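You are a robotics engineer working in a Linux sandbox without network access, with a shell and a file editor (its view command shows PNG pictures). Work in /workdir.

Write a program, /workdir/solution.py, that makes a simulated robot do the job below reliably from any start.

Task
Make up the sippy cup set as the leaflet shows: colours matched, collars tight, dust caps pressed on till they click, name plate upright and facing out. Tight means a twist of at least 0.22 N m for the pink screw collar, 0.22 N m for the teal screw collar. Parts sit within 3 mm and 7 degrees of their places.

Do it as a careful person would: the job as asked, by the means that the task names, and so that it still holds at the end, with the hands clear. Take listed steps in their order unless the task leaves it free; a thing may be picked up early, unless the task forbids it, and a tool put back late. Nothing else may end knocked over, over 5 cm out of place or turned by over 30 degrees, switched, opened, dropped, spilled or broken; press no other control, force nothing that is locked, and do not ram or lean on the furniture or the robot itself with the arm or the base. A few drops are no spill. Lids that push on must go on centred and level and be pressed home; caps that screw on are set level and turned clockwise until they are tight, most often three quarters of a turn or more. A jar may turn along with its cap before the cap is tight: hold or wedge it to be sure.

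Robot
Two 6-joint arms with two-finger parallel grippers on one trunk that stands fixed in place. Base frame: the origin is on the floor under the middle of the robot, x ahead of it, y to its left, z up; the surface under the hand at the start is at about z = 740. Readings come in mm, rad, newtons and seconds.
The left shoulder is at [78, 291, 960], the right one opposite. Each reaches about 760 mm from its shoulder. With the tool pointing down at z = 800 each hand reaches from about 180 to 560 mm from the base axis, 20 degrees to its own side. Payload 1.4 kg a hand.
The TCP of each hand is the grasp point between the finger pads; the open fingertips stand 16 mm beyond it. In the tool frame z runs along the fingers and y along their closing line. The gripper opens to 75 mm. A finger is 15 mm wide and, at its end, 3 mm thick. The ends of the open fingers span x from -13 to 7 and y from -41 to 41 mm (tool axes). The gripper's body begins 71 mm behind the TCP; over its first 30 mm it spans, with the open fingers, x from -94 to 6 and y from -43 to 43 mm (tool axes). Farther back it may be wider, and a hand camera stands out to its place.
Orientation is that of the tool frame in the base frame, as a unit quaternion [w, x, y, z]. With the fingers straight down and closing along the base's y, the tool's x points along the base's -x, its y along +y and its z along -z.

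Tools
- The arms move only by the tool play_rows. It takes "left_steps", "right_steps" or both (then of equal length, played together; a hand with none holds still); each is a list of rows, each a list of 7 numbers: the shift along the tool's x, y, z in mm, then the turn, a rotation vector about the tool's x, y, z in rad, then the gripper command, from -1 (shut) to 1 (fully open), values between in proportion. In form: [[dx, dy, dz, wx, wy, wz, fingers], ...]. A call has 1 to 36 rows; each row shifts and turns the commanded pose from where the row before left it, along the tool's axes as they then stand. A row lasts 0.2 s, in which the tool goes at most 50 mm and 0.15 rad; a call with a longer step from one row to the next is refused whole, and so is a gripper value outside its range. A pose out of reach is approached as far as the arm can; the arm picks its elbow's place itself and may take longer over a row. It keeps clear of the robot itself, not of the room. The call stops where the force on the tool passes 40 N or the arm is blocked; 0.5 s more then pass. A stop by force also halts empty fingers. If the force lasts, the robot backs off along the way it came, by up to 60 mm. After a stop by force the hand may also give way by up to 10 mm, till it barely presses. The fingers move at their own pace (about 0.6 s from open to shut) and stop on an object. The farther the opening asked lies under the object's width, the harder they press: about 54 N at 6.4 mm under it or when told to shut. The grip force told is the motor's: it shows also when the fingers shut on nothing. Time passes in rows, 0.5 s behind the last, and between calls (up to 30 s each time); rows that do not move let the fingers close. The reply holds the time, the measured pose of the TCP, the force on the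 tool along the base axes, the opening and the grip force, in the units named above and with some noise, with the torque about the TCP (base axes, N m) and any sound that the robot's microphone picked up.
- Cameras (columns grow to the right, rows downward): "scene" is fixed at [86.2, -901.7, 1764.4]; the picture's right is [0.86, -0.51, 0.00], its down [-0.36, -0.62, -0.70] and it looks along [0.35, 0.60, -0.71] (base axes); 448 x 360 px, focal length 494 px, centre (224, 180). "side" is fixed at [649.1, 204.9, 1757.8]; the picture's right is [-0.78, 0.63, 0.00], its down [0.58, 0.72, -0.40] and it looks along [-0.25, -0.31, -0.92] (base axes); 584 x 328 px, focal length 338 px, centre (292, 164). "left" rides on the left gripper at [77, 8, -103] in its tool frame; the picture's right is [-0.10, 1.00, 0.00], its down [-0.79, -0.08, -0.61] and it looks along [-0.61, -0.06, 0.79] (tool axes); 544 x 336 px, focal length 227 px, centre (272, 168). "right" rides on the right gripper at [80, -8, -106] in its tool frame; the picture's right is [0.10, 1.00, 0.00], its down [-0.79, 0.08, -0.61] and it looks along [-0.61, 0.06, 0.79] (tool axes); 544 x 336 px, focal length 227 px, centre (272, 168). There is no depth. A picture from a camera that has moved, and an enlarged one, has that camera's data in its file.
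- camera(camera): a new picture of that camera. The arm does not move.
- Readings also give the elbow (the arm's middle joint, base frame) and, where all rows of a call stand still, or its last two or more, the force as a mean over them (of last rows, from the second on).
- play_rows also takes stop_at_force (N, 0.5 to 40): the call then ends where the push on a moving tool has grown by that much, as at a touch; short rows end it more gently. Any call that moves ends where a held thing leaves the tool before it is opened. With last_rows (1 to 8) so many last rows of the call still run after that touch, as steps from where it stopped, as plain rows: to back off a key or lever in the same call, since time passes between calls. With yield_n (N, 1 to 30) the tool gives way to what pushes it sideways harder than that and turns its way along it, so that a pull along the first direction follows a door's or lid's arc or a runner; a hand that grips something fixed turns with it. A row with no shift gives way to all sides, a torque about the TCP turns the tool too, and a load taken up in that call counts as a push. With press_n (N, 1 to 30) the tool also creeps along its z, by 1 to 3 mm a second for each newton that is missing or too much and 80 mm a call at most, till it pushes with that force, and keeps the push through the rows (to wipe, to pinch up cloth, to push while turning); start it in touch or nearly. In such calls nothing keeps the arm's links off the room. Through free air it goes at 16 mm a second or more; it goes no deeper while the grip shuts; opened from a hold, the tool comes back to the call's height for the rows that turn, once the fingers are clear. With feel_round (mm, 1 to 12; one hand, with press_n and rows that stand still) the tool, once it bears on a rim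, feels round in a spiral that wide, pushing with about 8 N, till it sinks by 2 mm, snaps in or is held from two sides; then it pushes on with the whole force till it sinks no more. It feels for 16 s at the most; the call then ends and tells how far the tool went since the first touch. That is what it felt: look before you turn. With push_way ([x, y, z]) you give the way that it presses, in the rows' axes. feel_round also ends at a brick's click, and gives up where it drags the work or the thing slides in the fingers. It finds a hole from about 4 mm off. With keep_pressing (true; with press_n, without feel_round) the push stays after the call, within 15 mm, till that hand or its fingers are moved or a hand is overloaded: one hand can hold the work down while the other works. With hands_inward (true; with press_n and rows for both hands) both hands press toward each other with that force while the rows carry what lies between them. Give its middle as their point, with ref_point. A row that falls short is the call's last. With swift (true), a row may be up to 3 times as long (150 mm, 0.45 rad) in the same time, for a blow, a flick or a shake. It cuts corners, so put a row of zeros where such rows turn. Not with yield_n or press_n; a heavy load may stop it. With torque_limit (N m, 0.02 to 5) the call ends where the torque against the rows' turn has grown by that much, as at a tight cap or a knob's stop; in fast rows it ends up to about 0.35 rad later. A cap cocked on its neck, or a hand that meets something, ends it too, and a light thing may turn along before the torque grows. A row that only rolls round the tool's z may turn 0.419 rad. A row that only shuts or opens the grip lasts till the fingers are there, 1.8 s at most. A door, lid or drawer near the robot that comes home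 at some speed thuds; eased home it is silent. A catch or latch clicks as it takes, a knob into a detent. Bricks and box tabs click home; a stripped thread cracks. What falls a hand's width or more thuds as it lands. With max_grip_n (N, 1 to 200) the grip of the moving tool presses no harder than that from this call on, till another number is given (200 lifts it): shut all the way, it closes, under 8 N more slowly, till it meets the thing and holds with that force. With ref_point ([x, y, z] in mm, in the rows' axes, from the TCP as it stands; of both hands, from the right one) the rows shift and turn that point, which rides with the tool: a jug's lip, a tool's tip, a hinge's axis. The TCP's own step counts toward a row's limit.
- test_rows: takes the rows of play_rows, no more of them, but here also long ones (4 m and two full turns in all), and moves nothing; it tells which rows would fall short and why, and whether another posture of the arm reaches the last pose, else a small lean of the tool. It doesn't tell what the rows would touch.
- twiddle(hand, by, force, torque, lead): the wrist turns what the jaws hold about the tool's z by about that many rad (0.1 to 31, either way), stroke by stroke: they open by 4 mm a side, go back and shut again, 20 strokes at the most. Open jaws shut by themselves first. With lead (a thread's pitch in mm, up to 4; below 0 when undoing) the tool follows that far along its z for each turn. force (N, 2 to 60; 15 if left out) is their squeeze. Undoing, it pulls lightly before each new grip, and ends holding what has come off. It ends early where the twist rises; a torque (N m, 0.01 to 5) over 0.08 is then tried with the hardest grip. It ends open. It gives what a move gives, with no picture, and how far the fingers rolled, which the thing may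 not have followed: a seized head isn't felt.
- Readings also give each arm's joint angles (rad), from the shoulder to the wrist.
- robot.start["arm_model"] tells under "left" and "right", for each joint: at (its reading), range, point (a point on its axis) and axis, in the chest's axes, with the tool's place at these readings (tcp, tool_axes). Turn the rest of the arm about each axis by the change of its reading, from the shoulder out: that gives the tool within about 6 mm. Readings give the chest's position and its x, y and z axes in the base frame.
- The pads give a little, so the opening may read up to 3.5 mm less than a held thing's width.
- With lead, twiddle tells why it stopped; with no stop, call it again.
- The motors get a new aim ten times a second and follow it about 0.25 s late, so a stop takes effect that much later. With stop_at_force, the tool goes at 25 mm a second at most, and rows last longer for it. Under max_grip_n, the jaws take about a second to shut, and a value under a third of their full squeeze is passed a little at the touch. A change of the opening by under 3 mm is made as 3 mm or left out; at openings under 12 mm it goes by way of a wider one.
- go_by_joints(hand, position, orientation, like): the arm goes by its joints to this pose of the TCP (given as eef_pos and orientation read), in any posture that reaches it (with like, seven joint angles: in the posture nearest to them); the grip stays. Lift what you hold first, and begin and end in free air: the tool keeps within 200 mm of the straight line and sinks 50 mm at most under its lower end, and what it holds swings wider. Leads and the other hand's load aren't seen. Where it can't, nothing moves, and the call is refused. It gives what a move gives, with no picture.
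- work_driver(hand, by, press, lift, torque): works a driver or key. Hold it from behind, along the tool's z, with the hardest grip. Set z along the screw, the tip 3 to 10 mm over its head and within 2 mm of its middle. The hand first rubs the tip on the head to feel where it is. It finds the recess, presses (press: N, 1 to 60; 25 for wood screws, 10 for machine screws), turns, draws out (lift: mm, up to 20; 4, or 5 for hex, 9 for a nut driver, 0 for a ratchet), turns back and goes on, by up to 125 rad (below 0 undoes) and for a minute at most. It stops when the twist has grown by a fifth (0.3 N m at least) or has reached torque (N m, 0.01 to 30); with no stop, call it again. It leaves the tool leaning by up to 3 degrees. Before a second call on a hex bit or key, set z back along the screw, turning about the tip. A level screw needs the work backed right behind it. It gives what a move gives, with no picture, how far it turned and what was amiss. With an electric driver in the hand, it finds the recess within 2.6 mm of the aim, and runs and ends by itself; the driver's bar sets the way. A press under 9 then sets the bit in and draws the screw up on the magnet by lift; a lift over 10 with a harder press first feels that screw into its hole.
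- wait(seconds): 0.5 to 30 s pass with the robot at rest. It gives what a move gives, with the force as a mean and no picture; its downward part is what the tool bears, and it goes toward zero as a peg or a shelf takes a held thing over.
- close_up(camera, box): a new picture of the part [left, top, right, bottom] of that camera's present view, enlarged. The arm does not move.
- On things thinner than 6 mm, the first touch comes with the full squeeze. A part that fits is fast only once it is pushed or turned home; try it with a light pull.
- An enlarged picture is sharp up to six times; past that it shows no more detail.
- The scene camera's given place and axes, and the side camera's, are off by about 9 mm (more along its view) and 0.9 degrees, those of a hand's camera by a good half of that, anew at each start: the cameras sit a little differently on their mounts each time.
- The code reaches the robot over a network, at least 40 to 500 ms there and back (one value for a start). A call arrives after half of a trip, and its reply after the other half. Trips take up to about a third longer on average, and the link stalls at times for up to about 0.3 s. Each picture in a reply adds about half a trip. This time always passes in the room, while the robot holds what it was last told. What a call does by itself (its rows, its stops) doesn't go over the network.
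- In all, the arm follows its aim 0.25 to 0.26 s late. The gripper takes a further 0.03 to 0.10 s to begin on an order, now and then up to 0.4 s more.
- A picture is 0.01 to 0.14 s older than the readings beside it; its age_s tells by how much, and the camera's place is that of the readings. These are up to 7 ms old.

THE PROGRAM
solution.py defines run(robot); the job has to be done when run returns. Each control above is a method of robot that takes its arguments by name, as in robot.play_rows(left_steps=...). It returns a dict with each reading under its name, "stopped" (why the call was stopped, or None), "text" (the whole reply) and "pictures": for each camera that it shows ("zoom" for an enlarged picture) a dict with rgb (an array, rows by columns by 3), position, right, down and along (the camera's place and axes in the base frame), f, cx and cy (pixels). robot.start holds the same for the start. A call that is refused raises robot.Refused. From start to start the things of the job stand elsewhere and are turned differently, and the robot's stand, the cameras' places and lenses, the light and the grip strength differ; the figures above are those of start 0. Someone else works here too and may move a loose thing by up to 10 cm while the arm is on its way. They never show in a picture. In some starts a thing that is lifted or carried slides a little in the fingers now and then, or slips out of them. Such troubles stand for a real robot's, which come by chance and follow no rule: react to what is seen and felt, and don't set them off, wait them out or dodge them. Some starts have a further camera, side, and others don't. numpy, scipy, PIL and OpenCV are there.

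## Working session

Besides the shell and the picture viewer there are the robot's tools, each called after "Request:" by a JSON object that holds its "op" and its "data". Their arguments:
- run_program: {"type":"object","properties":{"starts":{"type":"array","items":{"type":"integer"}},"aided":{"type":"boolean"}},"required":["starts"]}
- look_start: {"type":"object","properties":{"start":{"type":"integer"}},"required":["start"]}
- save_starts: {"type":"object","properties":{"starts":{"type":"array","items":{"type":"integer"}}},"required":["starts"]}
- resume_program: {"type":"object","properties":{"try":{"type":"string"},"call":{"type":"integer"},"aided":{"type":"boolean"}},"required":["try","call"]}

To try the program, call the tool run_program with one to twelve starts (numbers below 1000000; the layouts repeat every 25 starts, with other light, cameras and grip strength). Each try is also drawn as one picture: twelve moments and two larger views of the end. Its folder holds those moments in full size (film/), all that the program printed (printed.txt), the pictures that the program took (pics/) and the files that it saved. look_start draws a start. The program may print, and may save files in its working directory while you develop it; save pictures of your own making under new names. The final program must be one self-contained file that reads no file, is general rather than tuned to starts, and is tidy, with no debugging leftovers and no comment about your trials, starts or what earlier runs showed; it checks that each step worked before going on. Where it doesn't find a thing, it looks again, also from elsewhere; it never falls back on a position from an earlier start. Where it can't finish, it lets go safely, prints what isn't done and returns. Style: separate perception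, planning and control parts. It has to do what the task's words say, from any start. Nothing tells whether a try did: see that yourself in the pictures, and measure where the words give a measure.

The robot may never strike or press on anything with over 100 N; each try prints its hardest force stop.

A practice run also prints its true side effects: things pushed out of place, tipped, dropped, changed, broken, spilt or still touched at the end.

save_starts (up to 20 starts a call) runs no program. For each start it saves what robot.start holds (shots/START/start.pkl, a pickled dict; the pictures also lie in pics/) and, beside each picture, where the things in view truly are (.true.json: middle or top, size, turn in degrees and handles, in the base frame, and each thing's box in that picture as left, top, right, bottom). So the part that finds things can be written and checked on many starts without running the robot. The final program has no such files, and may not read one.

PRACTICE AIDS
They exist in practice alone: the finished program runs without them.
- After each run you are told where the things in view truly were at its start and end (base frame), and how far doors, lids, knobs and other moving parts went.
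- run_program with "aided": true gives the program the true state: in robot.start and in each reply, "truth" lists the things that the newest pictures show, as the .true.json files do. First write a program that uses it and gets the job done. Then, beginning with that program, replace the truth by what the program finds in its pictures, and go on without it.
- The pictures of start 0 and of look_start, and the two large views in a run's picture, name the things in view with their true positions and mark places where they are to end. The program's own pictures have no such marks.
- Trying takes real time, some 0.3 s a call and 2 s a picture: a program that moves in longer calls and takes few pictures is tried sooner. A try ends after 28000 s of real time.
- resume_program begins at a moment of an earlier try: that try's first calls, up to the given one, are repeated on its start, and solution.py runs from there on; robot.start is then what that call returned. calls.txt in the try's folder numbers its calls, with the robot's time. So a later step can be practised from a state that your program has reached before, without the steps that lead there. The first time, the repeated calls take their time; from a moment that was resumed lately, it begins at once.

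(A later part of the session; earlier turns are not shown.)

```bash
cd /workdir; cat src/74_skills.py src/80_job.py src/90_run.py
```

```text
# ======================================================================
# Control: screwing a collar down, turning a ring and pressing a cap on.
# ======================================================================

TIGHT_TWIST = 0.22
STROKE = 150 * DEG
# The collar runs down under a light press. Under the hard one, the cup's foot takes more than the tight twist.
LIGHT_PRESS, HARD_PRESS, CAP_PRESS = 14.0, 31.0, 36.0


class Thread:
    """What has been felt while screwing one collar down. Twists count from that of free running."""

    RUN_IN, LONGEST_RUN = 120 * DEG, 620 * DEG

    def __init__(self):
        self.angle, self.running, self.twists = 0.0, [], []

    def note(self, step, twist):
        self.angle += step
        if self.angle <= self.RUN_IN:
            self.running.append(twist)
        else:
            self.twists.append(twist - np.median(self.running))

    @property
    def snug(self):
        return self.angle > self.LONGEST_RUN or max(self.twists, default=0) > 0.6 * TIGHT_TWIST

    @property
    def tight(self):
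        twists = np.array(self.twists) / TIGHT_TWIST
        return np.sum(twists > 1.3) >= 2 or np.any(twists > 1.8)


def screw(hand, collar, grasp, angle, thread):
    """One clockwise stroke on a collar, pressing it down so that the cup stays. It ends early when it is tight."""
    hand.grip(collar, grasp, 45)
    arm, start, axis, turn = hand.arm, hand.eye.tool, collar.middle, 0.0

    def tool():
        return shifted(turned(start, -UP * turn, axis), -UP * THREAD_PITCH * turn / (2 * np.pi))

    with arm.touching():
        waited, stopped = 0, None
        while turn < angle and not (thread.tight or stopped):
            press, step = (HARD_PRESS, 4 * DEG) if thread.snug else (LIGHT_PRESS, 10 * DEG)
            waited = waited + 1 if arm.force[2] < press - 5 and waited < 5 else 0
            step = 0.0 if waited else min(step, angle - turn)
            turn += step
            stopped = arm.bear(hand.eye.reading_for(tool()), press, torque_limit=0.6)
            if step:
                thread.note(step, arm.moment[2] + np.cross((hand.eye.tool[:3, 3] - axis) / 1000, arm.force)[2])
    hand.follow([tool()], 5.0)
    hand.withdraw()


def swivel(hand, ring, grasp, angle):
    """Turns a ring on its cup."""
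    hand.grip(ring, grasp, 10)
    angles = np.linspace(0, angle, int(abs(angle) / (8 * DEG)) + 2)[1:]
    tools = [turned(hand.eye.tool, UP * a, ring.middle) for a in angles]
    hand.follow(tools, 8.0)
    hand.glide(tools[-1])
    hand.withdraw()


def press_on(hand, cap, poke):
    """Presses a cap down with shut fingertips, ever harder, until it clicks."""
    hand.approach(cap, poke)
    arm, clicks, over = hand.arm, hand.arm.clicks, hand.eye.tool
    with arm.touching():
        for _ in range(10):
            if arm.bear(hand.eye.reading_for(over), CAP_PRESS) or arm.clicks > clicks:
                break
        else:
            arm.go([shifted(arm.reading, -6 * UP)], pace=6.0)
    hand.follow([over], 8.0)
    hand.withdraw()
# ======================================================================
# The job.
# ======================================================================

# Where each hand looks from: x, y to its own side, z, yaw to its own side and outward tilt in degrees.
LOOKOUTS = [(305, 250, 980, 0, 0), (305, 430, 980, 10, 0), (305, 70, 980, -10, 3),
            (440, 250, 975, 0, 25), (430, 70, 975, -10, 25), (440, 420, 975, 5, 25)]
MOST_MOVES = 24
# How many mishaps a step may have before the other colour gets its turn, round by round.
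PATIENCE = (1, 2, 3)


class Job:
    """Each step is a method that makes one move toward its end and tells whether that is reached."""

    def __init__(self, robot):
        self.scene = Scene()
        self.hands = {side: Hand(robot, side, self.scene) for side in ("left", "right")}
        self.planners = {side: hand.planner for side, hand in self.hands.items()}
        self.threads, self.clicks = {}, {}

    def use(self, side):
        """Gives a hand, with the other one out of its way."""
        for hand in self.hands.values():
            if hand.side != side:
                hand.park()
        return self.hands[side]

    def choose(self, plan, what):
        """The hand for which a planning function gives the least cost, and what it planned."""
        plans = {side: plan(planner) for side, planner in self.planners.items()}
        side = min(plans, key=lambda s: plans[s][0] + 2 * self.hands[s].parked)
        if np.isinf(plans[side][0]):
            raise Mishap(f"no hand can {what}")
        return self.use(side), plans[side][1]

    # ---- taking stock

    def shoot(self, hand, swerve=0):
        """Pictures of a hand's side of the table, each with the arm's reading."""
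        hand.open()
        shots = []
        for x, y, z, yaw, tilt in LOOKOUTS:
            tool = pointing((x, hand.sign * y - 1.5 * swerve, z), (hand.sign * yaw + swerve) * DEG, tilt * DEG)
            if np.isfinite(hand.planner.strain(tool[None], slack=1.0)[0]):
                hand.travel(tool, within=25)
                shots.append((hand.eye.picture(), hand.arm.reading))
        return shots

    def overviews(self, swerve):
        return [hand.eye.overview(*shot) for hand in map(self.use, self.hands) for shot in self.shoot(hand, swerve)]

    def first_views(self):
        """Looks the table over with both hands, and learns the cameras, the board's place and the clutter."""
        shots = []
        for hand in map(self.use, self.hands):
            own = self.shoot(hand)
            hand.eye.adapt([picture for picture, _ in own])
            shots += [(hand.eye, picture, reading) for picture, reading in own]
        self.scene.put(Thing("board", "board", guess_board([eye.view(picture) for eye, picture, _ in shots])))
        views = [eye.overview(picture, reading) for eye, picture, reading in shots]
        self.scene.clutter = Clutter(views)
        return views

    def survey(self):
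        """Finds all the loose things. Where a part is missing, it looks from other sides as well."""
        views = self.overviews(0) if "board" in self.scene.things else self.first_views()
        self.scene.take_stock(views)
        for swerve in (35, -35):
            if any(thing.kind != "block" for thing in self.scene.missing()):
                views += self.overviews(swerve)
                self.scene.take_stock(views)

    def part(self, name):
        if name not in self.scene.things:
            raise Mishap(f"the {name} is not to be seen")
        return self.scene.things[name]

    def inspect(self, thing, steps=(), axis=None):
        hand, viewpoint = self.choose(lambda planner: planner.viewpoint(thing, axis), f"look at the {thing.name}")
        hand.inspect(thing, viewpoint, steps)

    # ---- steps

    def seat(self, thing):
        """What a part goes on, and its pose in the frame of that."""
        self.scene.carry_riders()
        anchor, seat = self.scene.seat(thing)
        return self.part(anchor), seat

    def place(self, kind, colour):
        """Brings a part to its seat, by way of other places and the other hand if need be."""
        thing = self.part(f"{colour} {kind}".strip())
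        if thing.name in self.scene.riders:
            return True
        anchor, seat = self.seat(thing)
        if not sits(thing, anchor.pose @ seat):
            move = plan_move(thing, anchor.pose @ seat, self.scene, self.planners)
            if move is None:
                raise Mishap(f"no hand can bring the {thing.name} to its place")
            hand = self.use(move.side)
            hand.take(thing, move.grasp)
            if not move.final:
                self.put_by(hand, move.pose)
                return False
            thing = hand.set_down(anchor, seat)
            if kind != "plate" and hand.eye.look(thing, steps=ASKEW) and sits(thing, anchor.pose @ seat):
                return self.mount(thing)
        self.inspect(thing, ASKEW, thing.pose[:3, 1] if kind == "plate" else None)
        return sits(thing, anchor.pose @ seat) and self.mount(thing)

    def mount(self, thing):
        anchor, seat = self.seat(thing)
        spin = heading(thing.pose) - heading(anchor.pose) if thing.kind == "ring" else 0
        self.scene.mount(thing, turned(anchor.pose @ seat, UP * spin))
        return True

    def put_by(self, hand, pose):
        anchor = support(pose, self.scene)
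        thing = hand.set_down(anchor, inv(anchor.pose) @ pose)
        if thing.kind == "plate":
            hand.look(self.scene.put(seated(thing, thing.pose)))
        else:
            hand.look(thing, ASKEW)
            self.scene.put(stood(thing, self.scene.others(thing)))

    def screw_on(self, colour):
        name = f"{colour} collar"
        if name not in self.scene.riders:
            self.threads[colour] = Thread()
        if not self.place("collar", colour):
            return False
        collar, cup, thread = self.part(name), self.part(f"{colour} cup"), self.threads[colour]
        hand, (grasp, angle) = self.choose(lambda planner: planner.turn(collar, -STROKE), f"turn the {name}")
        screw(hand, collar, grasp, -angle, thread)
        hand.look(collar)
        height = (collar.pose - cup.pose)[2, 3]
        self.scene.mount(collar, shifted(cup.pose, UP * height))
        if thread.tight and height > COLLAR_DOWN + 3:
            thread.twists.clear()
        return thread.tight

    def square_ring(self, colour):
        """Turns a ring until its handles run along the stand."""
        ring = self.part(f"{colour} ring")
        self.inspect(ring, SPUN)
        angle = wrap(heading(self.part("stand").pose) - heading(ring.pose), np.pi)
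        cup, seat = self.seat(ring)
        self.scene.mount(ring, turned(cup.pose @ seat, -UP * angle))
        if abs(angle) < 3 * DEG:
            return True
        hand, (grasp, angle) = self.choose(lambda planner: planner.turn(ring, angle), f"turn the {ring.name}")
        swivel(hand, ring, grasp, angle)
        self.scene.mount(ring, turned(ring.pose, UP * angle))
        return False

    def cap_on(self, colour):
        name = f"{colour} cap"
        self.clicks.setdefault(colour, self.clicks_heard())
        if not self.place("cap", colour):
            return False
        cap = self.part(name)
        if self.clicks_heard() == self.clicks[colour]:
            hand, poke = self.choose(lambda planner: planner.best(cap, POKES), f"press the {name}")
            press_on(hand, cap, poke)
        if self.clicks_heard() == self.clicks[colour]:
            del self.scene.riders[name]
            raise Mishap(f"the {name} did not click")
        return True

    def clicks_heard(self):
        return sum(hand.arm.clicks for hand in self.hands.values())

    # ---- carrying the steps out

    def free_hands(self):
        """Sets down whatever is held and backs both hands off."""
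        for hand in self.hands.values():
            if hand.held:
                with contextlib.suppress(Mishap):
                    hand.rise(hand.handling.lift)
            if hand.held:
                stations = sorted(way_stations(hand.load, self.scene), key=lambda pose: hand.best_hold(pose)[0])
                for pose in stations[:2] + [hand.source]:
                    with contextlib.suppress(Mishap):
                        if hand.held:
                            self.put_by(hand, pose)
            with contextlib.suppress(Mishap):
                if hand.held:
                    hand.abandon()
                hand.withdraw()

    def achieve(self, step, colour, patience):
        """Repeats a step until it is done or has had so many mishaps. Tells whether it got done."""
        for _ in range(MOST_MOVES):
            try:
                if self.scene.stale:
                    self.survey()
                if step(colour):
                    return True
            except Mishap as mishap:
                print(f"Taking stock: {mishap}.")
                self.free_hands()
                patience, self.scene.stale = patience - 1, True
                if not patience:
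                    break
        return False

    def make_up(self):
        """Does the leaflet's steps in their order. Gives those that are not done."""
        stages = [("put the {} cup into its well", functools.partial(self.place, "cup"), COLOURS),
                  ("put on the {} handle ring", functools.partial(self.place, "ring"), COLOURS),
                  ("put a spout on the {} cup", functools.partial(self.place, "spout"), COLOURS),
                  ("screw the {} collar tight", self.screw_on, COLOURS),
                  ("turn the {} handles along the stand", self.square_ring, COLOURS),
                  ("put the name plate into its slot", functools.partial(self.place, "plate"), [""]),
                  ("press on the {} dust cap", self.cap_on, COLOURS),
                  ("leave the {} handles along the stand", self.square_ring, COLOURS)]
        undone, stuck = [], set()
        for words, step, colours in stages:
            left = [colour for colour in colours if colour not in stuck]
            for patience in PATIENCE:
                left = [colour for colour in left if not self.achieve(step, colour, patience)]
            undone += [words.format(colour) for colour in colours if colour in left or colour in stuck]
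            if step != self.square_ring:
                stuck.update(left)
        return undone

    def clear_off(self):
        self.free_hands()
        for hand in self.hands.values():
            with contextlib.suppress(Mishap):
                hand.park()
def run(robot):
    job = Job(robot)
    try:
        undone = job.make_up()
    finally:
        job.clear_off()
    print("Not done: " + "; ".join(undone) + "." if undone else "The sippy cup set is made up.")
```

```bash
cd /workdir; cat src/44_calibration.py src/47_tracking.py src/48_scene.py src/49_eye.py
```

```text
# ======================================================================
# Perception: where a hand truly is, given what its motors read.
# ======================================================================

class Calibration:
    """Learns the gap between an arm's readings and the truth from located pictures.

    The gap is a sum of geometric faults (joint offsets, link lengths, the seats of the arm and of
    the camera) and of a rest that is alike only in like postures.
    """

    MEMORY = 70
    REST = spread(1.3, 0.25)
    NOISE = spread(0.3, 0.07)

    def __init__(self, linkage, told_mount):
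        self.linkage, self.told_mount, self.mount = linkage, told_mount, told_mount
        self.sights, self.solver = [], None

    @property
    def is_learned(self):
        return len(self.sights) > 8

    def faults(self, reading):
        """The posture, the camera as read, and the camera's step for one standard deviation of each fault."""
        q = self.linkage.inverse(reading[None])
        camera = reading @ self.told_mount
        links = [T[0] for T in self.linkage.links(q)]

        def shift(way, size):
            return np.r_[way, 0, 0, 0] * size

        def turn(axis, point, degrees):
            return np.r_[np.cross(axis, camera[:3, 3] - point), axis] * degrees * DEG

        faults = [shift(way, size) for way, size in zip(np.eye(3), (15, 15, 4))]
        faults += [turn(way, self.linkage.base, 1.5) for way in np.eye(3)]
        faults += [f for way in camera[:3, :3].T for f in (shift(way, 6), turn(way, camera[:3, 3], 0.7))]
        for T, axis, point, angle in zip(links, self.linkage.axes, self.linkage.points, q[0] - self.linkage.rest):
            hinge = turn(T[:3, :3] @ axis, apply(T, point), 1)
            faults += [2 * hinge, 0.8 * angle * hinge]
            faults += [f for way in T[:3, :3].T for f in (shift(way, 1.5), turn(way, apply(T, point), 0.3))]
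        return q[0], camera, np.array(faults).T

    def kinship(self, q, faults, other_q, other_faults):
        apart = np.sum((q - other_q) ** 2)
        return faults @ other_faults.T + self.REST * (0.7 * np.exp(-apart / 0.3) + 0.3 * np.exp(-apart / 0.02))

    def learn(self, reading, camera, doubt):
        q, told, faults = self.faults(reading)
        self.sights.append((q, faults, difference(camera, told), 4 * doubt + self.NOISE))
        if len(self.sights) > self.MEMORY:
            del self.sights[self.MEMORY // 4]
        K = np.block([[self.kinship(*a[:2], *b[:2]) + a[3] * (a is b) for b in self.sights] for a in self.sights])
        self.solver = linalg.cho_factor(K)
        self.weights = linalg.cho_solve(self.solver, np.concatenate([s[2] for s in self.sights]))

    def camera(self, reading):
        """The camera's true pose at a reading, and its doubt."""
        q, told, faults = self.faults(reading)
        doubt = self.kinship(q, faults, q, faults) + self.NOISE
        if not self.sights:
            return told, doubt
        kin = np.hstack([self.kinship(q, faults, *s[:2]) for s in self.sights])
        return nudged(told, kin @ self.weights), doubt - kin @ linalg.cho_solve(self.solver, kin.T)

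    def tool(self, reading):
        return self.camera(reading)[0] @ inv(self.mount)

    def reading(self, tool):
        """What the motors read when the tool is truly at this pose."""
        reading = tool
        for _ in range(4):
            reading = tool @ inv(self.tool(reading)) @ reading
        return reading

    def fit_mount(self, views):
        """Finds the camera's true seat on the hand from the open fingers in its pictures."""
        views = [copy.copy(v) for v in views]
        fingers = Thing("fingers", "fingers", np.eye(4))
        for view in views:
            view.pose, view.mount, view.blocked = self.told_mount, None, np.zeros_like(view.blocked)
        P, T = fingers.outline(views[0])
        shifts = np.array(list(itertools.product(np.arange(-18, 19, 1.5), repeat=3)))
        uv = views[0].project(P - shifts[:, None])[0]
        light = cv2.GaussianBlur(np.percentile([np.log(v.rgb.mean(-1) + 15) for v in views], 75, axis=0), (0, 0), 1.2)
        slope = views[0].sample(np.dstack([cv2.Sobel(light, -1, 1, 0), cv2.Sobel(light, -1, 0, 1)]) / 8, uv)
        normal = views[0].across(P, T)[1]
        scores = np.sum(np.abs(np.sum(slope * normal, -1)) / (np.linalg.norm(slope, axis=-1) + 0.08), axis=1)
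        for view in views:
            view.pose = shifted(self.told_mount, shifts[np.argmax(scores - np.sum(shifts ** 2, 1) / 100)])
        Fit(views, [fingers], (), spread(6, 0.5) / len(views), {"camera": self.told_mount}).run(2.5)
        self.mount = views[0].pose


def locate_camera(view, board, others, doubt):
    """Fits a view's camera to the board, from several guesses if it is in much doubt. Gives the best fit."""
    prior = view.pose
    offset = lever(view.on_level(view.centre * [1, 0.5], BOARD_Z) - view.eye)
    blur = np.sqrt(np.trace((offset @ doubt @ offset.T)[:3, :3]))
    guesses = [prior]
    P, T = board.outline(view, others, 12)
    if blur > 5 and len(P):
        steps = draws(doubt, 2500)
        scores = edge_scores(view, P, T, stepped(P, -steps, view.eye), 3.0)
        guesses += [nudged(prior, steps[i]) for i in np.argsort(-scores)[:8]]
    fits = []
    for guess in guesses:
        view.pose = guess
        fit = Fit([view], [board], others, doubt, {"camera": prior}).run(np.clip(1.5 * blur, 4, 14))
        fits.append((fit, view.pose))
    fit, view.pose = max(fits, key=lambda entry: entry[0].support - entry[0].strain)
    return fit


def board_slide(view, prior, board, others, doubt, fit):
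    """The level motion that the board has made, if that explains a poor fit of it; otherwise None."""
    if fit.quality(board) > PLAIN_FIT:
        return None
    view, offset = copy.copy(view), lever(view.eye - board.middle)
    view.pose = prior
    loose = locate_camera(view, board, others, doubt + offset @ spread((7, 7, 0), (0, 0, 1)) @ offset.T)
    if loose.quality(board) < PLAIN_FIT or loose.support < 1.3 * fit.support + 5:
        return None
    spot = view.on_level(view.centre, BOARD_Z)
    motion = prior @ inv(view.pose)
    return shifted(turned(np.eye(4), UP * heading(motion), spot), (apply(motion, spot) - spot) * [1, 1, 0])


def guess_board(views):
    """The board's rough pose: where the table looks black from most views."""
    xs, ys = np.arange(150, 760, 5.0), np.arange(-800, 800, 5.0)
    P = np.stack(np.meshgrid(xs, ys, [BOARD_Z], indexing="ij"), -1)[:, :, 0]
    black, seen = np.zeros(P.shape[:2]), np.full(P.shape[:2], 0.5)
    for view in views:
        uv, shown = view.project(P)[0], view.shows(P)
        coloured = sum(view.tint(c) for c in ("wood", "pink", "teal", "pale pink", "pale teal"))
        black += shown * view.sample(2 * view.tint("black") - 1 + np.minimum(coloured, 1), uv)
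        seen += shown
    best = None
    for yaw in np.radians(np.arange(-135, -44, 1.5)):
        outline = np.zeros((161, 161), np.float32)
        corners = np.array([(-1, -1, 0), (1, -1, 0), (1, 1, 0), (-1, 1, 0)]) * BOARD_SIZE / 2 @ rot(UP * yaw).T
        cv2.fillConvexPoly(outline, np.round((corners[:, 1::-1] / 5 + 80) * 16).astype(np.int32), 1, shift=4)
        votes = cv2.filter2D((black / seen).astype(np.float32), -1, outline, borderType=cv2.BORDER_CONSTANT)
        if best is None or votes.max() > best[0]:
            best = votes.max(), P[np.unravel_index(votes.argmax(), votes.shape)], yaw
    return level_frame(*best[1], best[2])
# ======================================================================
# Perception: following a thing whose pose is roughly known.
# ======================================================================

def compass(count):
    return circle((0, 0, 0), 1.0, 2 * np.pi / (count + 0.5))[0]


# Steps that a thing may have made unseen: pushed aside, caught askew on its seat, spun round, swung in the fingers.
PUSHED = [np.r_[way * mm, 0, 0, 0] for way in compass(8) for mm in (9, 18)]
PUSHED += [np.r_[0, 0, 0, UP * degrees * DEG] for degrees in (-8, 8)]
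ASKEW = [np.r_[0, 0, mm, way * degrees * DEG] for way in compass(8) for mm, degrees in ((4, 12), (9, 25), (18, 12))]
ASKEW += [np.r_[0, 0, mm, 0, 0, 0] for mm in (0, 8, 16, 24)] + PUSHED[:-2:4]
SPUN = [np.r_[0, 0, 0, UP * degrees * DEG] for degrees in range(-90, 90, 10)]
SWUNG = [np.r_[0, 0, mm, 0, degrees * DEG, 0] for mm in (0, 7) for degrees in (0, -12, 12, -25, 25, -40, 40)]
SWUNG += [np.r_[0, 0, 0, degrees * DEG, 0, 0] for degrees in (-12, 12)]


def searched(thing, steps, doubt, views, others):
    """Fits a thing that may have made any of these steps. Gives the best fit's quality and the thing."""
    starts = [thing.at(thing.after(step)) for step in steps]
    rough = sorted((best_step(start, draws(doubt, 400), views, others, 2.5) for start in starts), key=lambda r: -r[0])
    return max((settled(thing.at(pose), doubt, views, others) for _, pose in rough[:4]), key=lambda r: r[0])


def clearly_better(quality, than):
    return quality > max(1.15 * than + 0.02, BELIEVABLE)


def track_held(held, view, mount, others):
    """The quality of a held thing's fit and its pose in the tool frame."""
    tool = view.pose @ inv(mount)
    others = [other.at(inv(tool) @ other.pose) for other in others]
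    view, trial = copy.copy(view), held.at(held.pose, held.doubt)
    view.pose, trial.pivot = mount, apply(inv(held.pose), PAD_MIDDLE)
    quality = Fit([view], [trial], others).run(2.5).quality(trial)
    # The plate is seen edge on, so that many far poses fit it about as well as the true one.
    if held.kind != "plate" or quality < 0.35:
        far_quality, far = searched(trial, SWUNG, spread((4, 1, 4), (3, 6, 3)), [view], others)
        if clearly_better(far_quality, quality):
            return far_quality, far.pose
    return quality, trial.pose


def track(thing, steps, views, ground, others, camera_doubt):
    """Fits a thing near its known pose or after one of these steps, and the camera to it and the things of the ground.

    Gives the fit's quality and what doubt is left about the camera.
    """
    offset = lever(thing.middle - views[0].eye)
    doubt = thing.doubt + offset @ camera_doubt @ offset.T
    trial, expected = thing.at(thing.pose, doubt), thing.hub
    trial.pose = best_step(trial, draws(doubt, 600), views[:1], others, 1.5)[1]
    quality = Fit(views[:1], [trial], others).run(2.5).quality(trial)
    if steps and quality < PLAIN_FIT:
        free = np.any(steps, axis=0)
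        far_quality, far = searched(thing, steps, doubt + free * spread(2.5, 5), views[:1], others)
        if clearly_better(far_quality, quality):
            quality, trial, expected = far_quality, far, nudged(expected, free * difference(far.hub, expected))
    if quality < 0.7 * BELIEVABLE:
        return quality, camera_doubt
    trial.doubt = thing.doubt
    fit = Fit(views, [trial, *ground], [trial, *others], 4 * camera_doubt, priors={trial.name: expected}).run(1.5)
    thing.pose = trial.pose
    return quality, fit.doubt()


def has_strayed(thing, view, others):
    """Whether a view plainly shows that a thing is no longer where it was."""
    if length(thing.middle - view.eye) > 400 or len(thing.outline(view, others)[0]) < 25:
        return False
    trial = thing.at(thing.pose, spread(2, 2))
    return Fit([view], [trial], others).run(4).quality(trial) < 0.9 * BELIEVABLE


def sits(thing, pose):
    """Whether a thing is at a pose, as nearly as a look can tell."""
    return length((thing.pose - pose)[:3, 3]) < 3.5 and angle_between(thing.pose[:3, 2], pose[:3, 2]) < 9 * DEG
# ======================================================================
# Perception: all that is known about the table.
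# ======================================================================

COLOURS = ("teal", "pink")
# How much a part may differ from where its seat says it is, along and about its own axes.
PLAY = {"ring": spread((1, 1, 0.5), (0.5, 0.5, 4)), "collar": spread((1, 1, 1.5), (0.2, 0.2, 1)),
        "cap": spread(1, (2, 2, 1)), "plate": spread((0.5, 0.7, 0.2), (1.5, 0.2, 0.3))}
NO_PLAY = spread((1, 1, 0.2), (0.1, 0.1, 1))


def seated(thing, pose):
    """A thing on a seat, with the play that it has there."""
    axes = linalg.block_diag(pose[:3, :3], pose[:3, :3])
    return thing.at(pose, axes @ PLAY.get(thing.kind, NO_PLAY) @ axes.T)


def is_over(thing, base, size):
    return np.all(np.abs(apply(inv(base.pose), thing.middle)[:2]) < np.array(size[:2]) / 2)


def holder_seats(scene):
    return [scene.things["board"].pose @ level_frame(*HOLDER_AT, yaw) for yaw in (0, np.pi)]


def kit():
    """The things to find, the big ones first because they hide the others. A spout is named after its cup."""
    things = [Thing("stand", "stand", colour="wood")]
    things += [Thing(f"block {n}", "block", colour="wood") for n in (1, 2)]
    for kind, shade in (("cup", "pale "), ("ring", ""), ("collar", ""), ("cap", "pale ")):
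        things += [Thing(f"{colour} {kind}", kind, colour=shade + colour) for colour in COLOURS]
    things += [Thing(f"{colour} spout", "spout", colour="white") for colour in COLOURS]
    return things + [Thing("plate", "plate", colour="purple")]


class Scene:
    """The things whose place is known, by name. The parts that are in the set ride on the stand."""

    def __init__(self):
        self.things, self.riders, self.clutter = {}, {}, Clutter([])
        self.strayed, self.stale = set(), True

    def others(self, *things):
        names = [thing.name for thing in things]
        return [other for other in self.things.values() if other.name not in names]

    def put(self, thing):
        known = self.things.setdefault(thing.name, thing)
        known.pose, known.doubt = thing.pose, thing.doubt
        return known

    def remove(self, thing):
        self.things.pop(thing.name, None)
        self.riders.pop(thing.name, None)

    def mount(self, thing, pose):
        self.put(seated(thing, pose))
        self.riders[thing.name] = inv(self.things["stand"].pose) @ pose

    def carry_riders(self):
        for name, seat in self.riders.items():
            self.things[name].pose = self.things["stand"].pose @ seat

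    def stack(self, thing):
        """A thing, and the parts of the set that stand on it if it is the stand or a cup."""
        riders = [self.things[name] for name in self.riders if name != thing.name]
        if thing.kind == "cup" and thing.name in self.riders:
            return [thing] + [rider for rider in riders if rider.name.split()[0] == thing.name.split()[0]]
        return [thing] + riders * (thing.kind == "stand")

    def is_on_stand(self, thing):
        stand = self.things.get("stand", thing)
        return stand is not thing and is_over(thing, stand, STAND_SIZE)

    def move_board(self, motion):
        """Notes that the board has slid, with all that is on it."""
        board = self.things["board"]
        for thing in [thing for thing in self.others() if is_over(thing, board, BOARD_SIZE)]:
            thing.pose = motion @ thing.pose

    def watch(self, view, target, load):
        """Notes that the scene is stale if a bystander has left its place, once for each of them."""
        for thing in self.others():
            loose = thing.kind not in ("board", "plate") and thing.name not in self.riders
            if loose and thing is not target and thing.name not in self.strayed:
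                if has_strayed(thing, view, self.others() + load):
                    self.strayed.add(thing.name)
                    self.stale = True

    def seat(self, thing):
        """The name of what a part goes on, and the part's pose in the frame of that."""
        colour = thing.name.split()[0]
        if thing.kind == "plate":
            return "stand", frame((0, SLOT_Y, SLOT_FLOOR))
        if thing.kind == "cup":
            return "stand", frame((*WELLS[colour], WELL_FLOOR))
        anchor, height = SEATS[thing.kind]
        return f"{colour} {anchor}", frame(UP * height)

    def searches(self, thing, views):
        """Ever wider searches for a thing. Each gives the score that is good enough for it, and its finds."""
        others = self.others(thing)

        def tried(guesses, reach, turn=2):
            seen = [(guess, best_views(views, guess.middle, others)) for guess in guesses]
            return [judge(guess, near, others, reach, turn) for guess, near in seen if near]

        if thing.kind == "plate":
            yield BELIEVABLE, tried([seated(thing, seat) for seat in holder_seats(self)], 0)
        poses = [self.things[thing.name].pose] if thing.name in self.things else []
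        if thing.kind == "block":
            poses += [frame((*t.middle[:2], BOARD_Z)) for t in others if t.kind == "ring" and t.name not in self.riders]
        yield 1.5 * BELIEVABLE, tried(map(thing.at, poses), 2.5)
        yield BELIEVABLE, candidates(thing, views, others, hunches(thing, views, others, self.clutter))
        if thing.kind not in ("stand", "block"):
            anchor, seat = self.seat(thing)
            if anchor in self.riders or anchor == "stand" and anchor in self.things:
                on_seat = thing.at(self.things[anchor].pose @ seat)
                steps = ASKEW + SPUN * (thing.kind == "ring")
                yield BELIEVABLE, tried([thing.at(on_seat.after(step)) for step in steps], 3, 5)

    def find(self, thing, views):
        """Looks for a thing in located pictures, and notes where it is or that it is missing."""
        best = BELIEVABLE, None
        for enough, finds in self.searches(thing, views):
            best = max([best, *finds], key=lambda find: find[0])
            if best[0] > enough:
                break
        if best[1]:
            self.put(best[1])
        elif not (thing.kind == "stand" and self.riders):
            self.remove(thing)

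    def take_stock(self, views):
        """Finds all the loose things, and then once more those that were hidden by the others."""
        for thing in kit():
            if thing.name not in self.riders:
                self.find(thing, views)
            self.carry_riders()
        for thing in self.missing():
            self.find(thing, views)
        self.stale = False

    def missing(self):
        return [thing for thing in kit() if thing.name not in self.things]
# ======================================================================
# Perception: what a hand's camera tells.
# ======================================================================

class Eye:
    """The camera on one hand. It keeps track of where that hand truly is."""

    def __init__(self, robot, arm, scene):
        self.robot, self.arm, self.scene = robot, arm, scene
        told_mount = inv(arm.reading) @ View(robot.start["pictures"][arm.side]).pose
        self.calibration = Calibration(arm.linkage, told_mount)
        self.balance, self.fix = 1.0, np.eye(4)

    @property
    def tool(self):
        return self.fix @ self.calibration.tool(self.arm.reading)

    def reading_for(self, tool):
        return self.calibration.reading(inv(self.fix) @ tool)

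    def picture(self):
        return self.robot.camera(camera=self.arm.side)["pictures"][self.arm.side]

    def adapt(self, pictures):
        """Learns the camera's colour cast and its seat on the hand, from pictures taken with open fingers."""
        self.balance = np.median([white_balance(picture["rgb"]) for picture in pictures], axis=0)
        self.calibration.fit_mount([View(picture, None, self.balance) for picture in pictures])

    def view(self, picture, pose=None):
        view = View(picture, pose, self.balance)
        view.block_gripper(self.calibration.mount, self.arm.gap)
        return view

    def locate(self, picture, reading, others):
        """Makes a view of a picture by finding its camera from the board. Gives it with the camera's doubt."""
        prior, doubt = self.calibration.camera(reading)
        view, board = self.view(picture, prior), self.scene.things["board"]
        fit = locate_camera(view, board, others, doubt)
        slide = board_slide(view, prior, board, others, doubt, fit) if self.calibration.is_learned else None
        if slide is not None:
            self.scene.move_board(slide)
            view.pose = prior
            fit = locate_camera(view, board, others, doubt)
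        return view, fit.doubt()

    def overview(self, picture, reading):
        view, doubt = self.locate(picture, reading, self.scene.others())
        self.calibration.learn(reading, view.pose, doubt)
        return view

    def close_up(self, view, P):
        """An enlarged view of these points."""
        uv = view.project(P)[0]
        middle, half = (uv.min(0) + uv.max(0)) / 2, np.maximum(np.ptp(uv, axis=0) / 2 + 14, 45)
        middle = np.clip(middle, 30, view.size - 30)
        box = [int(v) for v in (*np.maximum(middle - half, 0), *np.minimum(middle + half, view.size))]
        return self.view(self.robot.close_up(camera=self.arm.side, box=box)["pictures"]["zoom"], view.pose)

    def follow(self, stack, steps, views, load, doubt):
        """Tracks a thing, with others that stand on it. Gives the fit's quality and the camera's doubt."""
        scene, thing = self.scene, stack[0]
        whole, ground = grouped(stack), [scene.things["board"]]
        if scene.is_on_stand(thing):
            rest = grouped([part for part in scene.stack(scene.things["stand"]) if part not in stack])
            ground.append(rest.at(rest.pose))
        quality, doubt = track(whole, steps, views, ground, scene.others(*stack) + load, doubt)
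        thing.pose = whole.pose
        if thing.kind == "stand":
            scene.carry_riders()
        return quality, doubt

    def look(self, target=None, held=None, steps=(), spot=None):
        """Measures the camera, a held thing and a target, near a spot on it. Tells whether the target is there."""
        scene, mount = self.scene, self.calibration.mount
        load = [held.at(self.tool @ held.pose)] if held else []
        view, doubt = self.locate(self.picture(), self.arm.reading, scene.others() + load)
        if target and scene.is_on_stand(target):
            doubt = self.follow(scene.stack(scene.things["stand"]), PUSHED, [view], load, doubt)[1]
        P = [apply(view.pose @ inv(mount), held.skin)] if held else []
        if target:
            P.append(target.skin if spot is None else target.skin[np.linalg.norm(target.skin - spot, axis=1) < 55])
        views = [self.close_up(view, np.vstack(P)), view]
        if held:
            held.pose = track_held(held, views[0], mount, scene.others())[1]
            load = [held.at(view.pose @ inv(mount) @ held.pose)]
        there = True
        if target:
            stack = scene.stack(target) if target.kind == "cup" else [target]
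            quality, doubt = self.follow(stack, steps, views, load, doubt)
            there = quality >= BELIEVABLE * (0.7 if target.name in scene.riders else 1)
            if target.name not in scene.riders and target.kind not in ("stand", "spout", "plate"):
                there = there and colour_share(target, views[:1], scene.others() + load) > 0.15
        scene.watch(view, target, load)
        self.calibration.learn(self.arm.reading, view.pose, doubt)
        self.fix = view.pose @ inv(self.calibration.camera(self.arm.reading)[0])
        return there
```

```bash
cd /workdir; cat src/30_models.py src/32_gripper.py src/50_grasps.py src/46_finding.py
```

```text
# ======================================================================
# The things of the job, each in its own frame with z up from its foot.
# ======================================================================

TABLE_Z = 740.0
BOARD_SIZE = (740.0, 220.0, 9.0)
BOARD_Z = TABLE_Z + BOARD_SIZE[2]
GRID = 20.0
HOLDER_AT, HOLDER_SIZE = np.array([270.0, -70.0, 0.0]), np.array([106.0, 22.0, 14.0])
STAND_SIZE = (250.0, 105.0, 26.0)
WELLS = {"pink": (-68.0, 7.0), "teal": (68.0, 7.0)}
WELL_RADIUS, WELL_FLOOR = 29.5, 12.0
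SLOT_Y, SLOT_HALF, SLOT_FLOOR = -40.0, (45.5, 1.9), 12.0
PLATE_SIZE = (90.0, 3.0, 46.0)
CUP_SHOULDER, CUP_RIM = 86.0, 110.0
RING_ON_BLOCK = 3.0
# What each part goes on, and how high its foot then sits over the foot of that.
SEATS = {"ring": ("cup", 40.5), "spout": ("cup", 104.3), "collar": ("cup", 105.5), "cap": ("collar", 16.0)}
COLLAR_DOWN, THREAD_PITCH = 100.0, 3.7
CAP_HEIGHT = 34.0
ROUND = ("cup", "spout", "collar", "cap")


def cuboid(size, foot=(0, 0, 0)):
    return Box(foot + np.multiply(size, (-0.5, -0.5, 0)), foot + np.multiply(size, (0.5, 0.5, 1)))


def stand_marks(spacing):
    top = STAND_SIZE[2]
    x, y = SLOT_HALF
    wells = [circle((wx, wy, top), WELL_RADIUS, spacing) for wx, wy in WELLS.values()]
    sides = [stroke((-x, SLOT_Y + s * y, top), (x, SLOT_Y + s * y, top), spacing) for s in (-1, 1)]
    ends = [stroke((s * x, SLOT_Y - y, top), (s * x, SLOT_Y + y, top), spacing) for s in (-1, 1)]
    return joined(wells + sides + ends)


def grid_lines():
    """The middle of every side of the board's squares."""
    x, y = (int(s / 2 / GRID) * GRID for s in BOARD_SIZE[:2])
    return joined([stroke((-x, v, 0), (x, v, 0), GRID) for v in np.arange(-y, y + 1, GRID)]
                  + [stroke((v, -y, 0), (v, y, 0), GRID) for v in np.arange(-x, x + 1, GRID)])


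HANDLE = np.array([(27, 0, 50), (41, 0, 50), (48.5, 0, 46.5), (52.5, 0, 37), (52.5, 0, 23), (44, 0, 2.5)])

SHAPES = {
    "board": Shape(cuboid(BOARD_SIZE, (0, 0, -BOARD_SIZE[2])), cuboid(HOLDER_SIZE, HOLDER_AT), lines=grid_lines()),
    "stand": Shape(cuboid(STAND_SIZE), marks=[stand_marks]),
    "block": Shape(Lathe([(0, 0), (27, 0), (27, 49), (21, 49), (21, 54), (0, 54)])),
    "cup": Shape(Lathe([(0, 0), (27, 0), (29, 3), (29, 84.8), (28, 86), (22.2, 86), (22.2, 110), (19.5, 110),
                        (19.5, 80), (0, 80)])),
    "ring": Shape(Lathe([(23.6, 46), (29, 46), (29, 54), (23.6, 54)]), Tube(HANDLE, 4), Tube(HANDLE * [-1, 1, 1], 4)),
    "spout": Shape(Lathe([(0, 0), (17.5, 0), (17.5, 5.7), (22.2, 5.7), (22.2, 8.7), (11.5, 8.7), (11.5, 23.4),
                          (5.6, 34.4), (5.1, 35.7), (0, 35.7)])),
    "collar": Shape(Lathe([(23, 0), (28, 0), (28, 15), (27, 16), (20.4, 16), (20.4, 21), (12.6, 21), (12.6, 13),
                           (23, 13)])),
    "cap": Shape(Lathe([(22, 0), (24, 0), (23.9, 23.3), (22.3, 27.6), (19.5, 30.4), (10, 33.4), (0, 34), (0, 32),
                        (19, 28), (22, 23)])),
    "plate": Shape(cuboid(PLATE_SIZE)),
}
# ======================================================================
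# The gripper, in the tool frame. A finger's y counts from its inner face.
# ======================================================================

OPENING = 75.0
FINGER_FRONT = 8.0
PAD_MIDDLE, CAMERA_AT = np.array([0.0, 0.0, 9.0]), np.array([78.0, 0.0, -104.0])
FINGER_BACK_EDGE = np.array([(6.7, 1.5, 14.8), (7.15, 6.4, -13.9), (7.6, 23.0, -54.8)])
FINGER_FAR_EDGE = np.array([(-6.4, -0.15, 14.5), (-23.85, 0.15, -5.8), (-55.9, 2.6, -41.5)])
# Cross sections from the tip back: z, x of the far edge, and the thickness at the near and at the far edge.
FINGER_SECTIONS = np.array([(16, -7, 3, 3), (-6, -24, 6, 4), (-14, -32, 7, 4), (-41, -57, 18, 7),
                            (-52, -94, 24, 10), (-71, -94, 27, 10)], float)


def both_fingers(points, gap):
    side = np.asarray(points, float) + [0, gap / 2, 0]
    return np.stack([side, side * [1, -1, 1]])


def finger_section(z, far, near_thickness, far_thickness):
    return np.array([(7, 0, z), (7, near_thickness, z), (far, far_thickness, z), (far, 0, z)])


class Fingers:
    """The outline that the open fingers show to their camera."""

    lines, middle, radius = None, np.zeros(3), 40.0

    def distance(self, P):
        return np.linalg.norm(P, axis=-1) - self.radius

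    def edges(self, eye, spacing):
        tip = both_fingers([(6.1, 0.3, 13.9), (6.1, 2.1, 13.9)], OPENING)
        chains = [*both_fingers(FINGER_BACK_EDGE, OPENING), *both_fingers(FINGER_FAR_EDGE, OPENING), *tip]
        return joined([stroke(a, b, spacing / 2, 0.3) for chain in chains for a, b in zip(chain, chain[1:])])


SHAPES["fingers"] = Fingers()


def gripper_pieces(gap):
    """Corners of convex pieces that together cover the gripper."""
    sections = [finger_section(*s) for s in FINGER_SECTIONS]
    pieces = [piece for a, b in zip(sections, sections[1:]) for piece in both_fingers(np.vstack([a, b]), gap)]
    return pieces + [np.array(list(itertools.product((-94, 7), (-50, 50), (-58, -75))), float)]


BODY, CAMERA = Box((-94, -43, -165), (6, 43, -68)), Box((62, -24, -124), (98, 24, -90))
# The robot's own front in the base frame: the shelf that the arms stand on, and their feet.
TRUNK = Shape(Box((0, -432, 700), (163, 432, 853)), Box((0, -360, 853), (120, 360, 990)))


@functools.cache
def gripper_skin(gap):
    """Points on the fingers, the body, the wrist and the camera, for collision checks."""
    finger = []
    for z in (16, 12, 8, 3, -3, -10, -18, -27, -36, -45, -55, -68):
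        corners = finger_section(*[np.interp(-z, -FINGER_SECTIONS[:, 0], column) for column in FINGER_SECTIONS.T])
        for a, b in ((corners[0], corners[3]), (corners[1], corners[2])):
            finger += list(np.linspace(a, b, int(length(b - a) / (6 if z > 0 else 14)) + 2))
    rod = stroke((10, 0, -115), (62, 0, -115), 14)[0]
    return np.vstack([*both_fingers(finger, gap), BODY.skin(22), CAMERA.skin(18), rod])
# ======================================================================
# Planning: the ways to handle each kind of thing.
# ======================================================================

# How hard a kind is gripped (N) and from how far it is approached; how high it is lifted to come clear of its seat,
# how high over the seat it is lined up for the last time, and how high it is let go.
Handling = collections.namedtuple("Handling", "squeeze stand_off lift entry drop")
HANDLING = {
    "cup": Handling(25, 90, 25, 17, 0.5),
    "ring": Handling(18, 50, 32, 27, 4.0),
    "spout": Handling(10, 55, 20, 9, 0.7),
    "collar": Handling(25, 50, 38, 11, 0.3),
    "cap": Handling(12, 60, 32, 9, 1.3),
    "plate": Handling(35, 50, 24, 17.5, 6.0),
}


class Grasp:
    """A tool pose in a thing's frame, with the thing's width there and a cost.

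    The pads meet the thing at a point that lies depth beyond the TCP. Grasps of one family differ only
    by a symmetry of the thing, so that it can be taken with one and set down with another.
    """

    def __init__(self, family, point, depth, width, yaw, tilt, skew=0, roll=0, cost=0.0):
        twist = frame(R=rot([skew * DEG, 0, 0]) @ rot(UP * roll * DEG))
        self.tool = pointing(point, yaw * DEG, tilt * DEG) @ twist @ frame((0, 0, -depth))
        self.family, self.width, self.square = (family, tilt, skew, roll), width, not skew and not roll
        self.cost = cost + (skew / 11) ** 2 + (max(abs(tilt - 15) - 10, 0) / 22) ** 2
        self.opening = min(width + 20, OPENING) if width else 0.0

    def as_held(self, held):
        """This grasp for a thing that truly sits at held in the hand."""
        other = copy.copy(self)
        other.tool, other.cost = inv(held), 0.0
        return other


def contact(toe, depth, tilt):
    """Where the pads meet a thing's axis when the fingertips reach down to the height toe."""
    return UP * (toe + (16 - depth) * abs(np.cos(tilt * DEG)) + 7 * abs(np.sin(tilt * DEG)))


def round_grasps(toe, depth, width, tilts=range(-35, 92, 7), skews=(0, -10, 10, -20, 20)):
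    return [Grasp(toe, contact(toe, depth, tilt), depth, width, yaw, tilt, skew)
            for yaw in range(0, 360, 15) for tilt in tilts for skew in skews]


def ring_grasps():
    """Across the rim, clear of the handles; or, for a ring that lies on its side, by the faces of its rim."""
    across = [Grasp(yaw % 180, contact(43, 11, tilt), 11, 58, yaw, tilt, skew,
                    cost=(max(abs(yaw % 180 - 90) - 40, 0) / 20) ** 2)
              for yaw in (*range(34, 147, 8), *range(214, 327, 8))
              for tilt in range(-49, 57, 7) for skew in (0, -12, 12)]
    by_faces = [Grasp(yaw % 180, rot(UP * yaw * DEG) @ (-26, 0, 50), 10, 8, yaw, tilt, roll=roll)
                for yaw in (*range(45, 136, 15), *range(225, 316, 15)) for tilt in (80, 90) for roll in (-90, 90)]
    return across + by_faces


def plate_grasps():
    """By its faces, near its upper edge."""
    return [Grasp((x, yaw), (x, 0, 38), 10, PLATE_SIZE[1], yaw, tilt, cost=(x / 20) ** 2)
            for x in range(-32, 33, 8) for yaw in (0, 180) for tilt in range(-10, 51, 5)]


GRASPS = {
    "cup": (round_grasps(52, 0, 58, range(-70, 77, 7), (0, -10, 10))
            + round_grasps(9, 5, 58, range(90, 141, 7), (0, -10, 10))),
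    "ring": ring_grasps(),
    "spout": round_grasps(11.6, 10, 23),
    "collar": round_grasps(2.5, 11, 56),
    "cap": round_grasps(3, 8, 48),
    "plate": plate_grasps(),
}
# Shut fingers, with the lowest corner of their tips just over the top of a cap.
POKES = [Grasp(None, contact(CAP_HEIGHT + 4, 16, tilt) + rot(UP * yaw * DEG) @ (5, 0, 0), 16, 0, yaw, tilt)
         for yaw in range(0, 360, 15) for tilt in range(7, 50, 7)]
# ======================================================================
# Perception: finding a thing in located pictures, however it lies.
# ======================================================================

# How each kind can come to rest: its tilt about its own x in degrees, and how many headings to try.
RESTS = {
    "stand": [(0, 72)],
    "block": [(0, 1)],
    "cup": [(0, 1), (70, 16), (90, 16), (180, 1)],
    "ring": [(0, 24), (35, 18), (62, 24), (180, 24)],
    "spout": [(0, 1), (22, 6), (50, 8), (120, 12)],
    "collar": [(0, 1), (18, 6), (90, 8), (162, 6), (180, 1)],
    "cap": [(0, 1), (20, 6), (90, 8), (160, 6), (180, 1)],
    "plate": [(90, 24), (-90, 24)],
}
CELL = 6.0
CELLS = np.stack(np.meshgrid(np.arange(180, 800, CELL), np.arange(-720, 720, CELL), [0], indexing="ij"), -1)[:, :, 0]


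def clearance(P, things, table=True, enough=50.0):
    """How far each point is from these things and the table, up to enough."""
    gaps = np.minimum(P[..., 2] - TABLE_Z, enough) if table else np.full(P.shape[:-1], float(enough))
    for thing in things:
        offset = P - thing.middle
        near = np.einsum("...i,...i", offset, offset) < (thing.shape.radius + enough) ** 2
        if near.any():
            gaps[near] = np.minimum(gaps[near], thing.distance(P[near]))
    return gaps


def colour_map(views, colour, z):
    """For each cell of the table, the share of views that show this colour at height z."""
    P = CELLS + [0, 0, z]
    votes, seen = np.zeros(P.shape[:2]), np.full(P.shape[:2], 0.6)
    for view in views:
        uv, depth = view.project(P)
        weight = view.shows(P) * (depth < 520)
        votes += weight * view.sample(view.tint(colour), uv)
        seen += weight
    return votes / seen


class Clutter:
    """The big pale things at the back of the table (the leaflet, baskets), as a wall that slopes away."""

    RIM_HEIGHT, OVERHANG = 70.0, 22.0

    def __init__(self, views):
        pale = (colour_map(views, "white", BOARD_Z) > 0.35) & (CELLS[..., 0] > 350)
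        labels = ndimage.label(ndimage.binary_opening(pale, np.ones((3, 3))))[0]
        zone = np.zeros(pale.shape, np.uint8)
        for label in range(1, labels.max() + 1):
            cells = np.argwhere(labels == label)[:, ::-1].astype(np.int32)
            if np.ptp(cells, axis=0).max() * CELL > 100:
                cv2.fillConvexPoly(zone, cv2.convexHull(cells), 1)
        zone = np.maximum.accumulate(zone, axis=0)
        zone[-1] = 1
        self.outside = (ndimage.distance_transform_edt(1 - zone) - ndimage.distance_transform_edt(zone)) * CELL

    def beside(self, P):
        cell = np.clip(np.round((P[..., :2] - CELLS[0, 0, :2]) / CELL), 0, np.array(CELLS.shape[:2]) - 1).astype(int)
        return self.outside[cell[..., 0], cell[..., 1]]

    def distance(self, P):
        return self.beside(P) - self.OVERHANG + np.maximum(P[..., 2] - TABLE_Z - self.RIM_HEIGHT, 0) * 0.6


def hunches(thing, views, others, clutter, most=5):
    """Places where a patch of the thing's colour and size shows from most sides, the likeliest first."""
    size = min(thing.shape.radius, 60) / CELL
    patches = []
    for z in TABLE_Z + np.array([10, 20] if thing.kind == "spout" else [12, 30, 55]):
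        share = colour_map(views, thing.colour, z) ** 2 * (clearance(CELLS + [0, 0, z], others) > 2)
        around = cv2.GaussianBlur(share, (0, 0), size * 1.3)
        patches.append(cv2.GaussianBlur(share * (clutter.outside > 2 * CELL), (0, 0), size / 2) - around)
    patch = np.max(patches, axis=0)
    peaks = (patch == ndimage.maximum_filter(patch, 7)) & (patch > max(0.001, 0.05 * patch.max()))
    return CELLS[peaks][np.argsort(-patch[peaks])[:most]] + [0, 0, TABLE_Z + 30]


def best_views(views, place, others, most=4):
    """The views that show most of the room about a place, and from near."""
    P = place + np.array(list(itertools.product((-20, 0, 20), (-20, 0, 20), (-8, 12))))
    worth = np.array([v.sees(P, others).mean() ** 2 * v.f ** 0.5 / length(v.eye - place) for v in views])
    return [views[i] for i in np.argsort(-worth)[:most] if worth[i] > 0.15 * worth.max()]


def paint(thing, view):
    """Sample points of a thing, and the colour that they should have in this view."""
    P = thing.shape.sparse
    P = apply(thing.pose, P[P[:, 2] < CUP_SHOULDER - 8])
    from_behind = thing.kind == "plate" and apply(inv(thing.pose), view.eye)[1] > 0
    return P, "wood" if from_behind else thing.colour


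def colour_share(thing, views, others):
    right, seen = 0.0, 10.0
    for view in views:
        P, colour = paint(thing, view)
        P = P[view.sees(P, [other for other in others if other.name != thing.name])]
        if len(P):
            right, seen = right + view.sample(view.tint(colour), view.project(P)[0]).sum(), seen + len(P)
    return right / seen


def best_step(thing, steps, views, others=(), blur=2.0):
    """Of many small steps, the one that best lays a thing on the edges and on its colour: the score and the pose."""
    edges, colours, edge_count, colour_count = np.zeros(len(steps)), np.zeros(len(steps)), 3, 10
    pivot = thing.hub[:3, 3]
    for view in views:
        zoom = view.f / 230
        P, T = thing.outline(view, others, (7 + thing.shape.radius / 12) * zoom ** 0.7)
        if len(P):
            edges += edge_scores(view, P, T, stepped(P, steps, pivot), blur * zoom ** 0.7)
            edge_count += len(P)
        P, colour = paint(thing, view)
        P = P[:60][view.sees(P[:60], others)]
        if len(P):
            colours += view.sample(view.tint(colour), view.project(stepped(P, steps, pivot))[0]).sum(1)
            colour_count += len(P)
    scores = edges / edge_count + 0.7 * colours / colour_count
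    return scores.max(), thing.after(steps[scores.argmax()])


def settled(thing, doubt, views, others=(), reach=3.0):
    """Fits a thing that may be as far from its pose as the doubt says. Gives the fit's quality and the thing."""
    for share in (0.5, 0.25):
        thing = thing.at(best_step(thing, draws(doubt * share ** 2, 500), views, others, 1.5)[1], doubt)
    return Fit(views, [thing], others).run(reach).quality(thing), thing


def rough_pose(thing, tilt, count, place, levels, views):
    """The best pose near a place, on one of these levels, for one way that the thing can rest; and its score."""
    grid = np.arange(-24, 25, 4.0) * (3.5 if thing.kind == "stand" else 1.5 if thing.shape.radius > 50 else 1)
    steps = np.array(list(itertools.product(grid, grid, np.subtract(levels, TABLE_Z), [0], [0], [0])))
    trials = []
    for yaw in np.arange(count if thing.kind != "ring" or tilt % 180 else count // 2) * 2 * np.pi / count:
        R = rot(UP * yaw) @ rot([tilt * DEG, 0, 0])
        foot = np.r_[(place - R @ thing.shape.middle)[:2], TABLE_Z - (thing.shape.skin @ R[2]).min()]
        trials.append(best_step(thing.at(frame(foot, R)), steps, views))
    return max(trials, key=lambda r: r[0])


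def stood(thing, others):
    """The thing with its doubt, and set exactly level where it plainly stands on a level."""
    if lean(thing.pose) < 7 * DEG and thing.kind not in ("ring", "plate"):
        for level in (TABLE_Z, BOARD_Z):
            pose = turned(thing.pose, rotvec(rot_between(thing.pose[:3, 2], UP)), thing.middle)
            if abs(pose[2, 3] - level) < 3:
                pose[2, 3] = level
                gap = clearance(thing.at(pose).skin, [o for o in others if o.kind == "board"]).min()
                if abs(gap) < 0.5:
                    return thing.at(pose, spread((2.5, 2.5, 0.1), (0.05, 0.05, 2)))
    return thing.at(thing.pose, spread(2, 3))


def judge(thing, views, others, reach, turn):
    """Fits a thing from a rough pose, or from an exact one if reach is 0. Gives how believable the fit is, and it."""
    if reach:
        thing = stood(settled(thing, spread(reach, turn), views, others, reach * 0.6)[1], others)
    quality = Fit(views, [thing], others).run(2).quality(thing)
    if any(other.kind == thing.kind and length(other.middle - thing.middle) < 20 for other in others):
        return 0.0, thing
    hover = max(clearance(thing.skin, others).min(), TABLE_Z - thing.skin[:, 2].min())
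    plain = 0.3 if thing.kind in ("spout", "plate") else 0.6
    usual = 1.0 if lean(thing.pose) < 35 * DEG else 0.8
    return usual * quality * min(1, colour_share(thing, views, others) / plain) * ramp(hover, 14, 3), thing


def candidates(thing, views, others, places):
    """Believable poses of a thing near these places, with their scores, the best first."""
    rough = []
    for place in places:
        near, levels = best_views(views, place, others), [TABLE_Z, BOARD_Z]
        levels += [t.pose[2, 3] + STAND_SIZE[2] for t in others if t.kind == "stand" and t.distance(place[None]) < 20]
        for tilt, count in RESTS[thing.kind] if near else ():
            score, pose = rough_pose(thing, tilt, count, place, levels, near)
            rough.append((score * (1.2 if tilt < 30 else 1), pose, near))
    rough = sorted(rough, key=lambda r: -r[0])[:8]
    reach, turn = {"stand": (12, 3), "block": (6, 3)}.get(thing.kind, (6, 12))
    return sorted((judge(thing.at(pose), near, others, reach, turn) for _, pose, near in rough), key=lambda r: -r[0])
```

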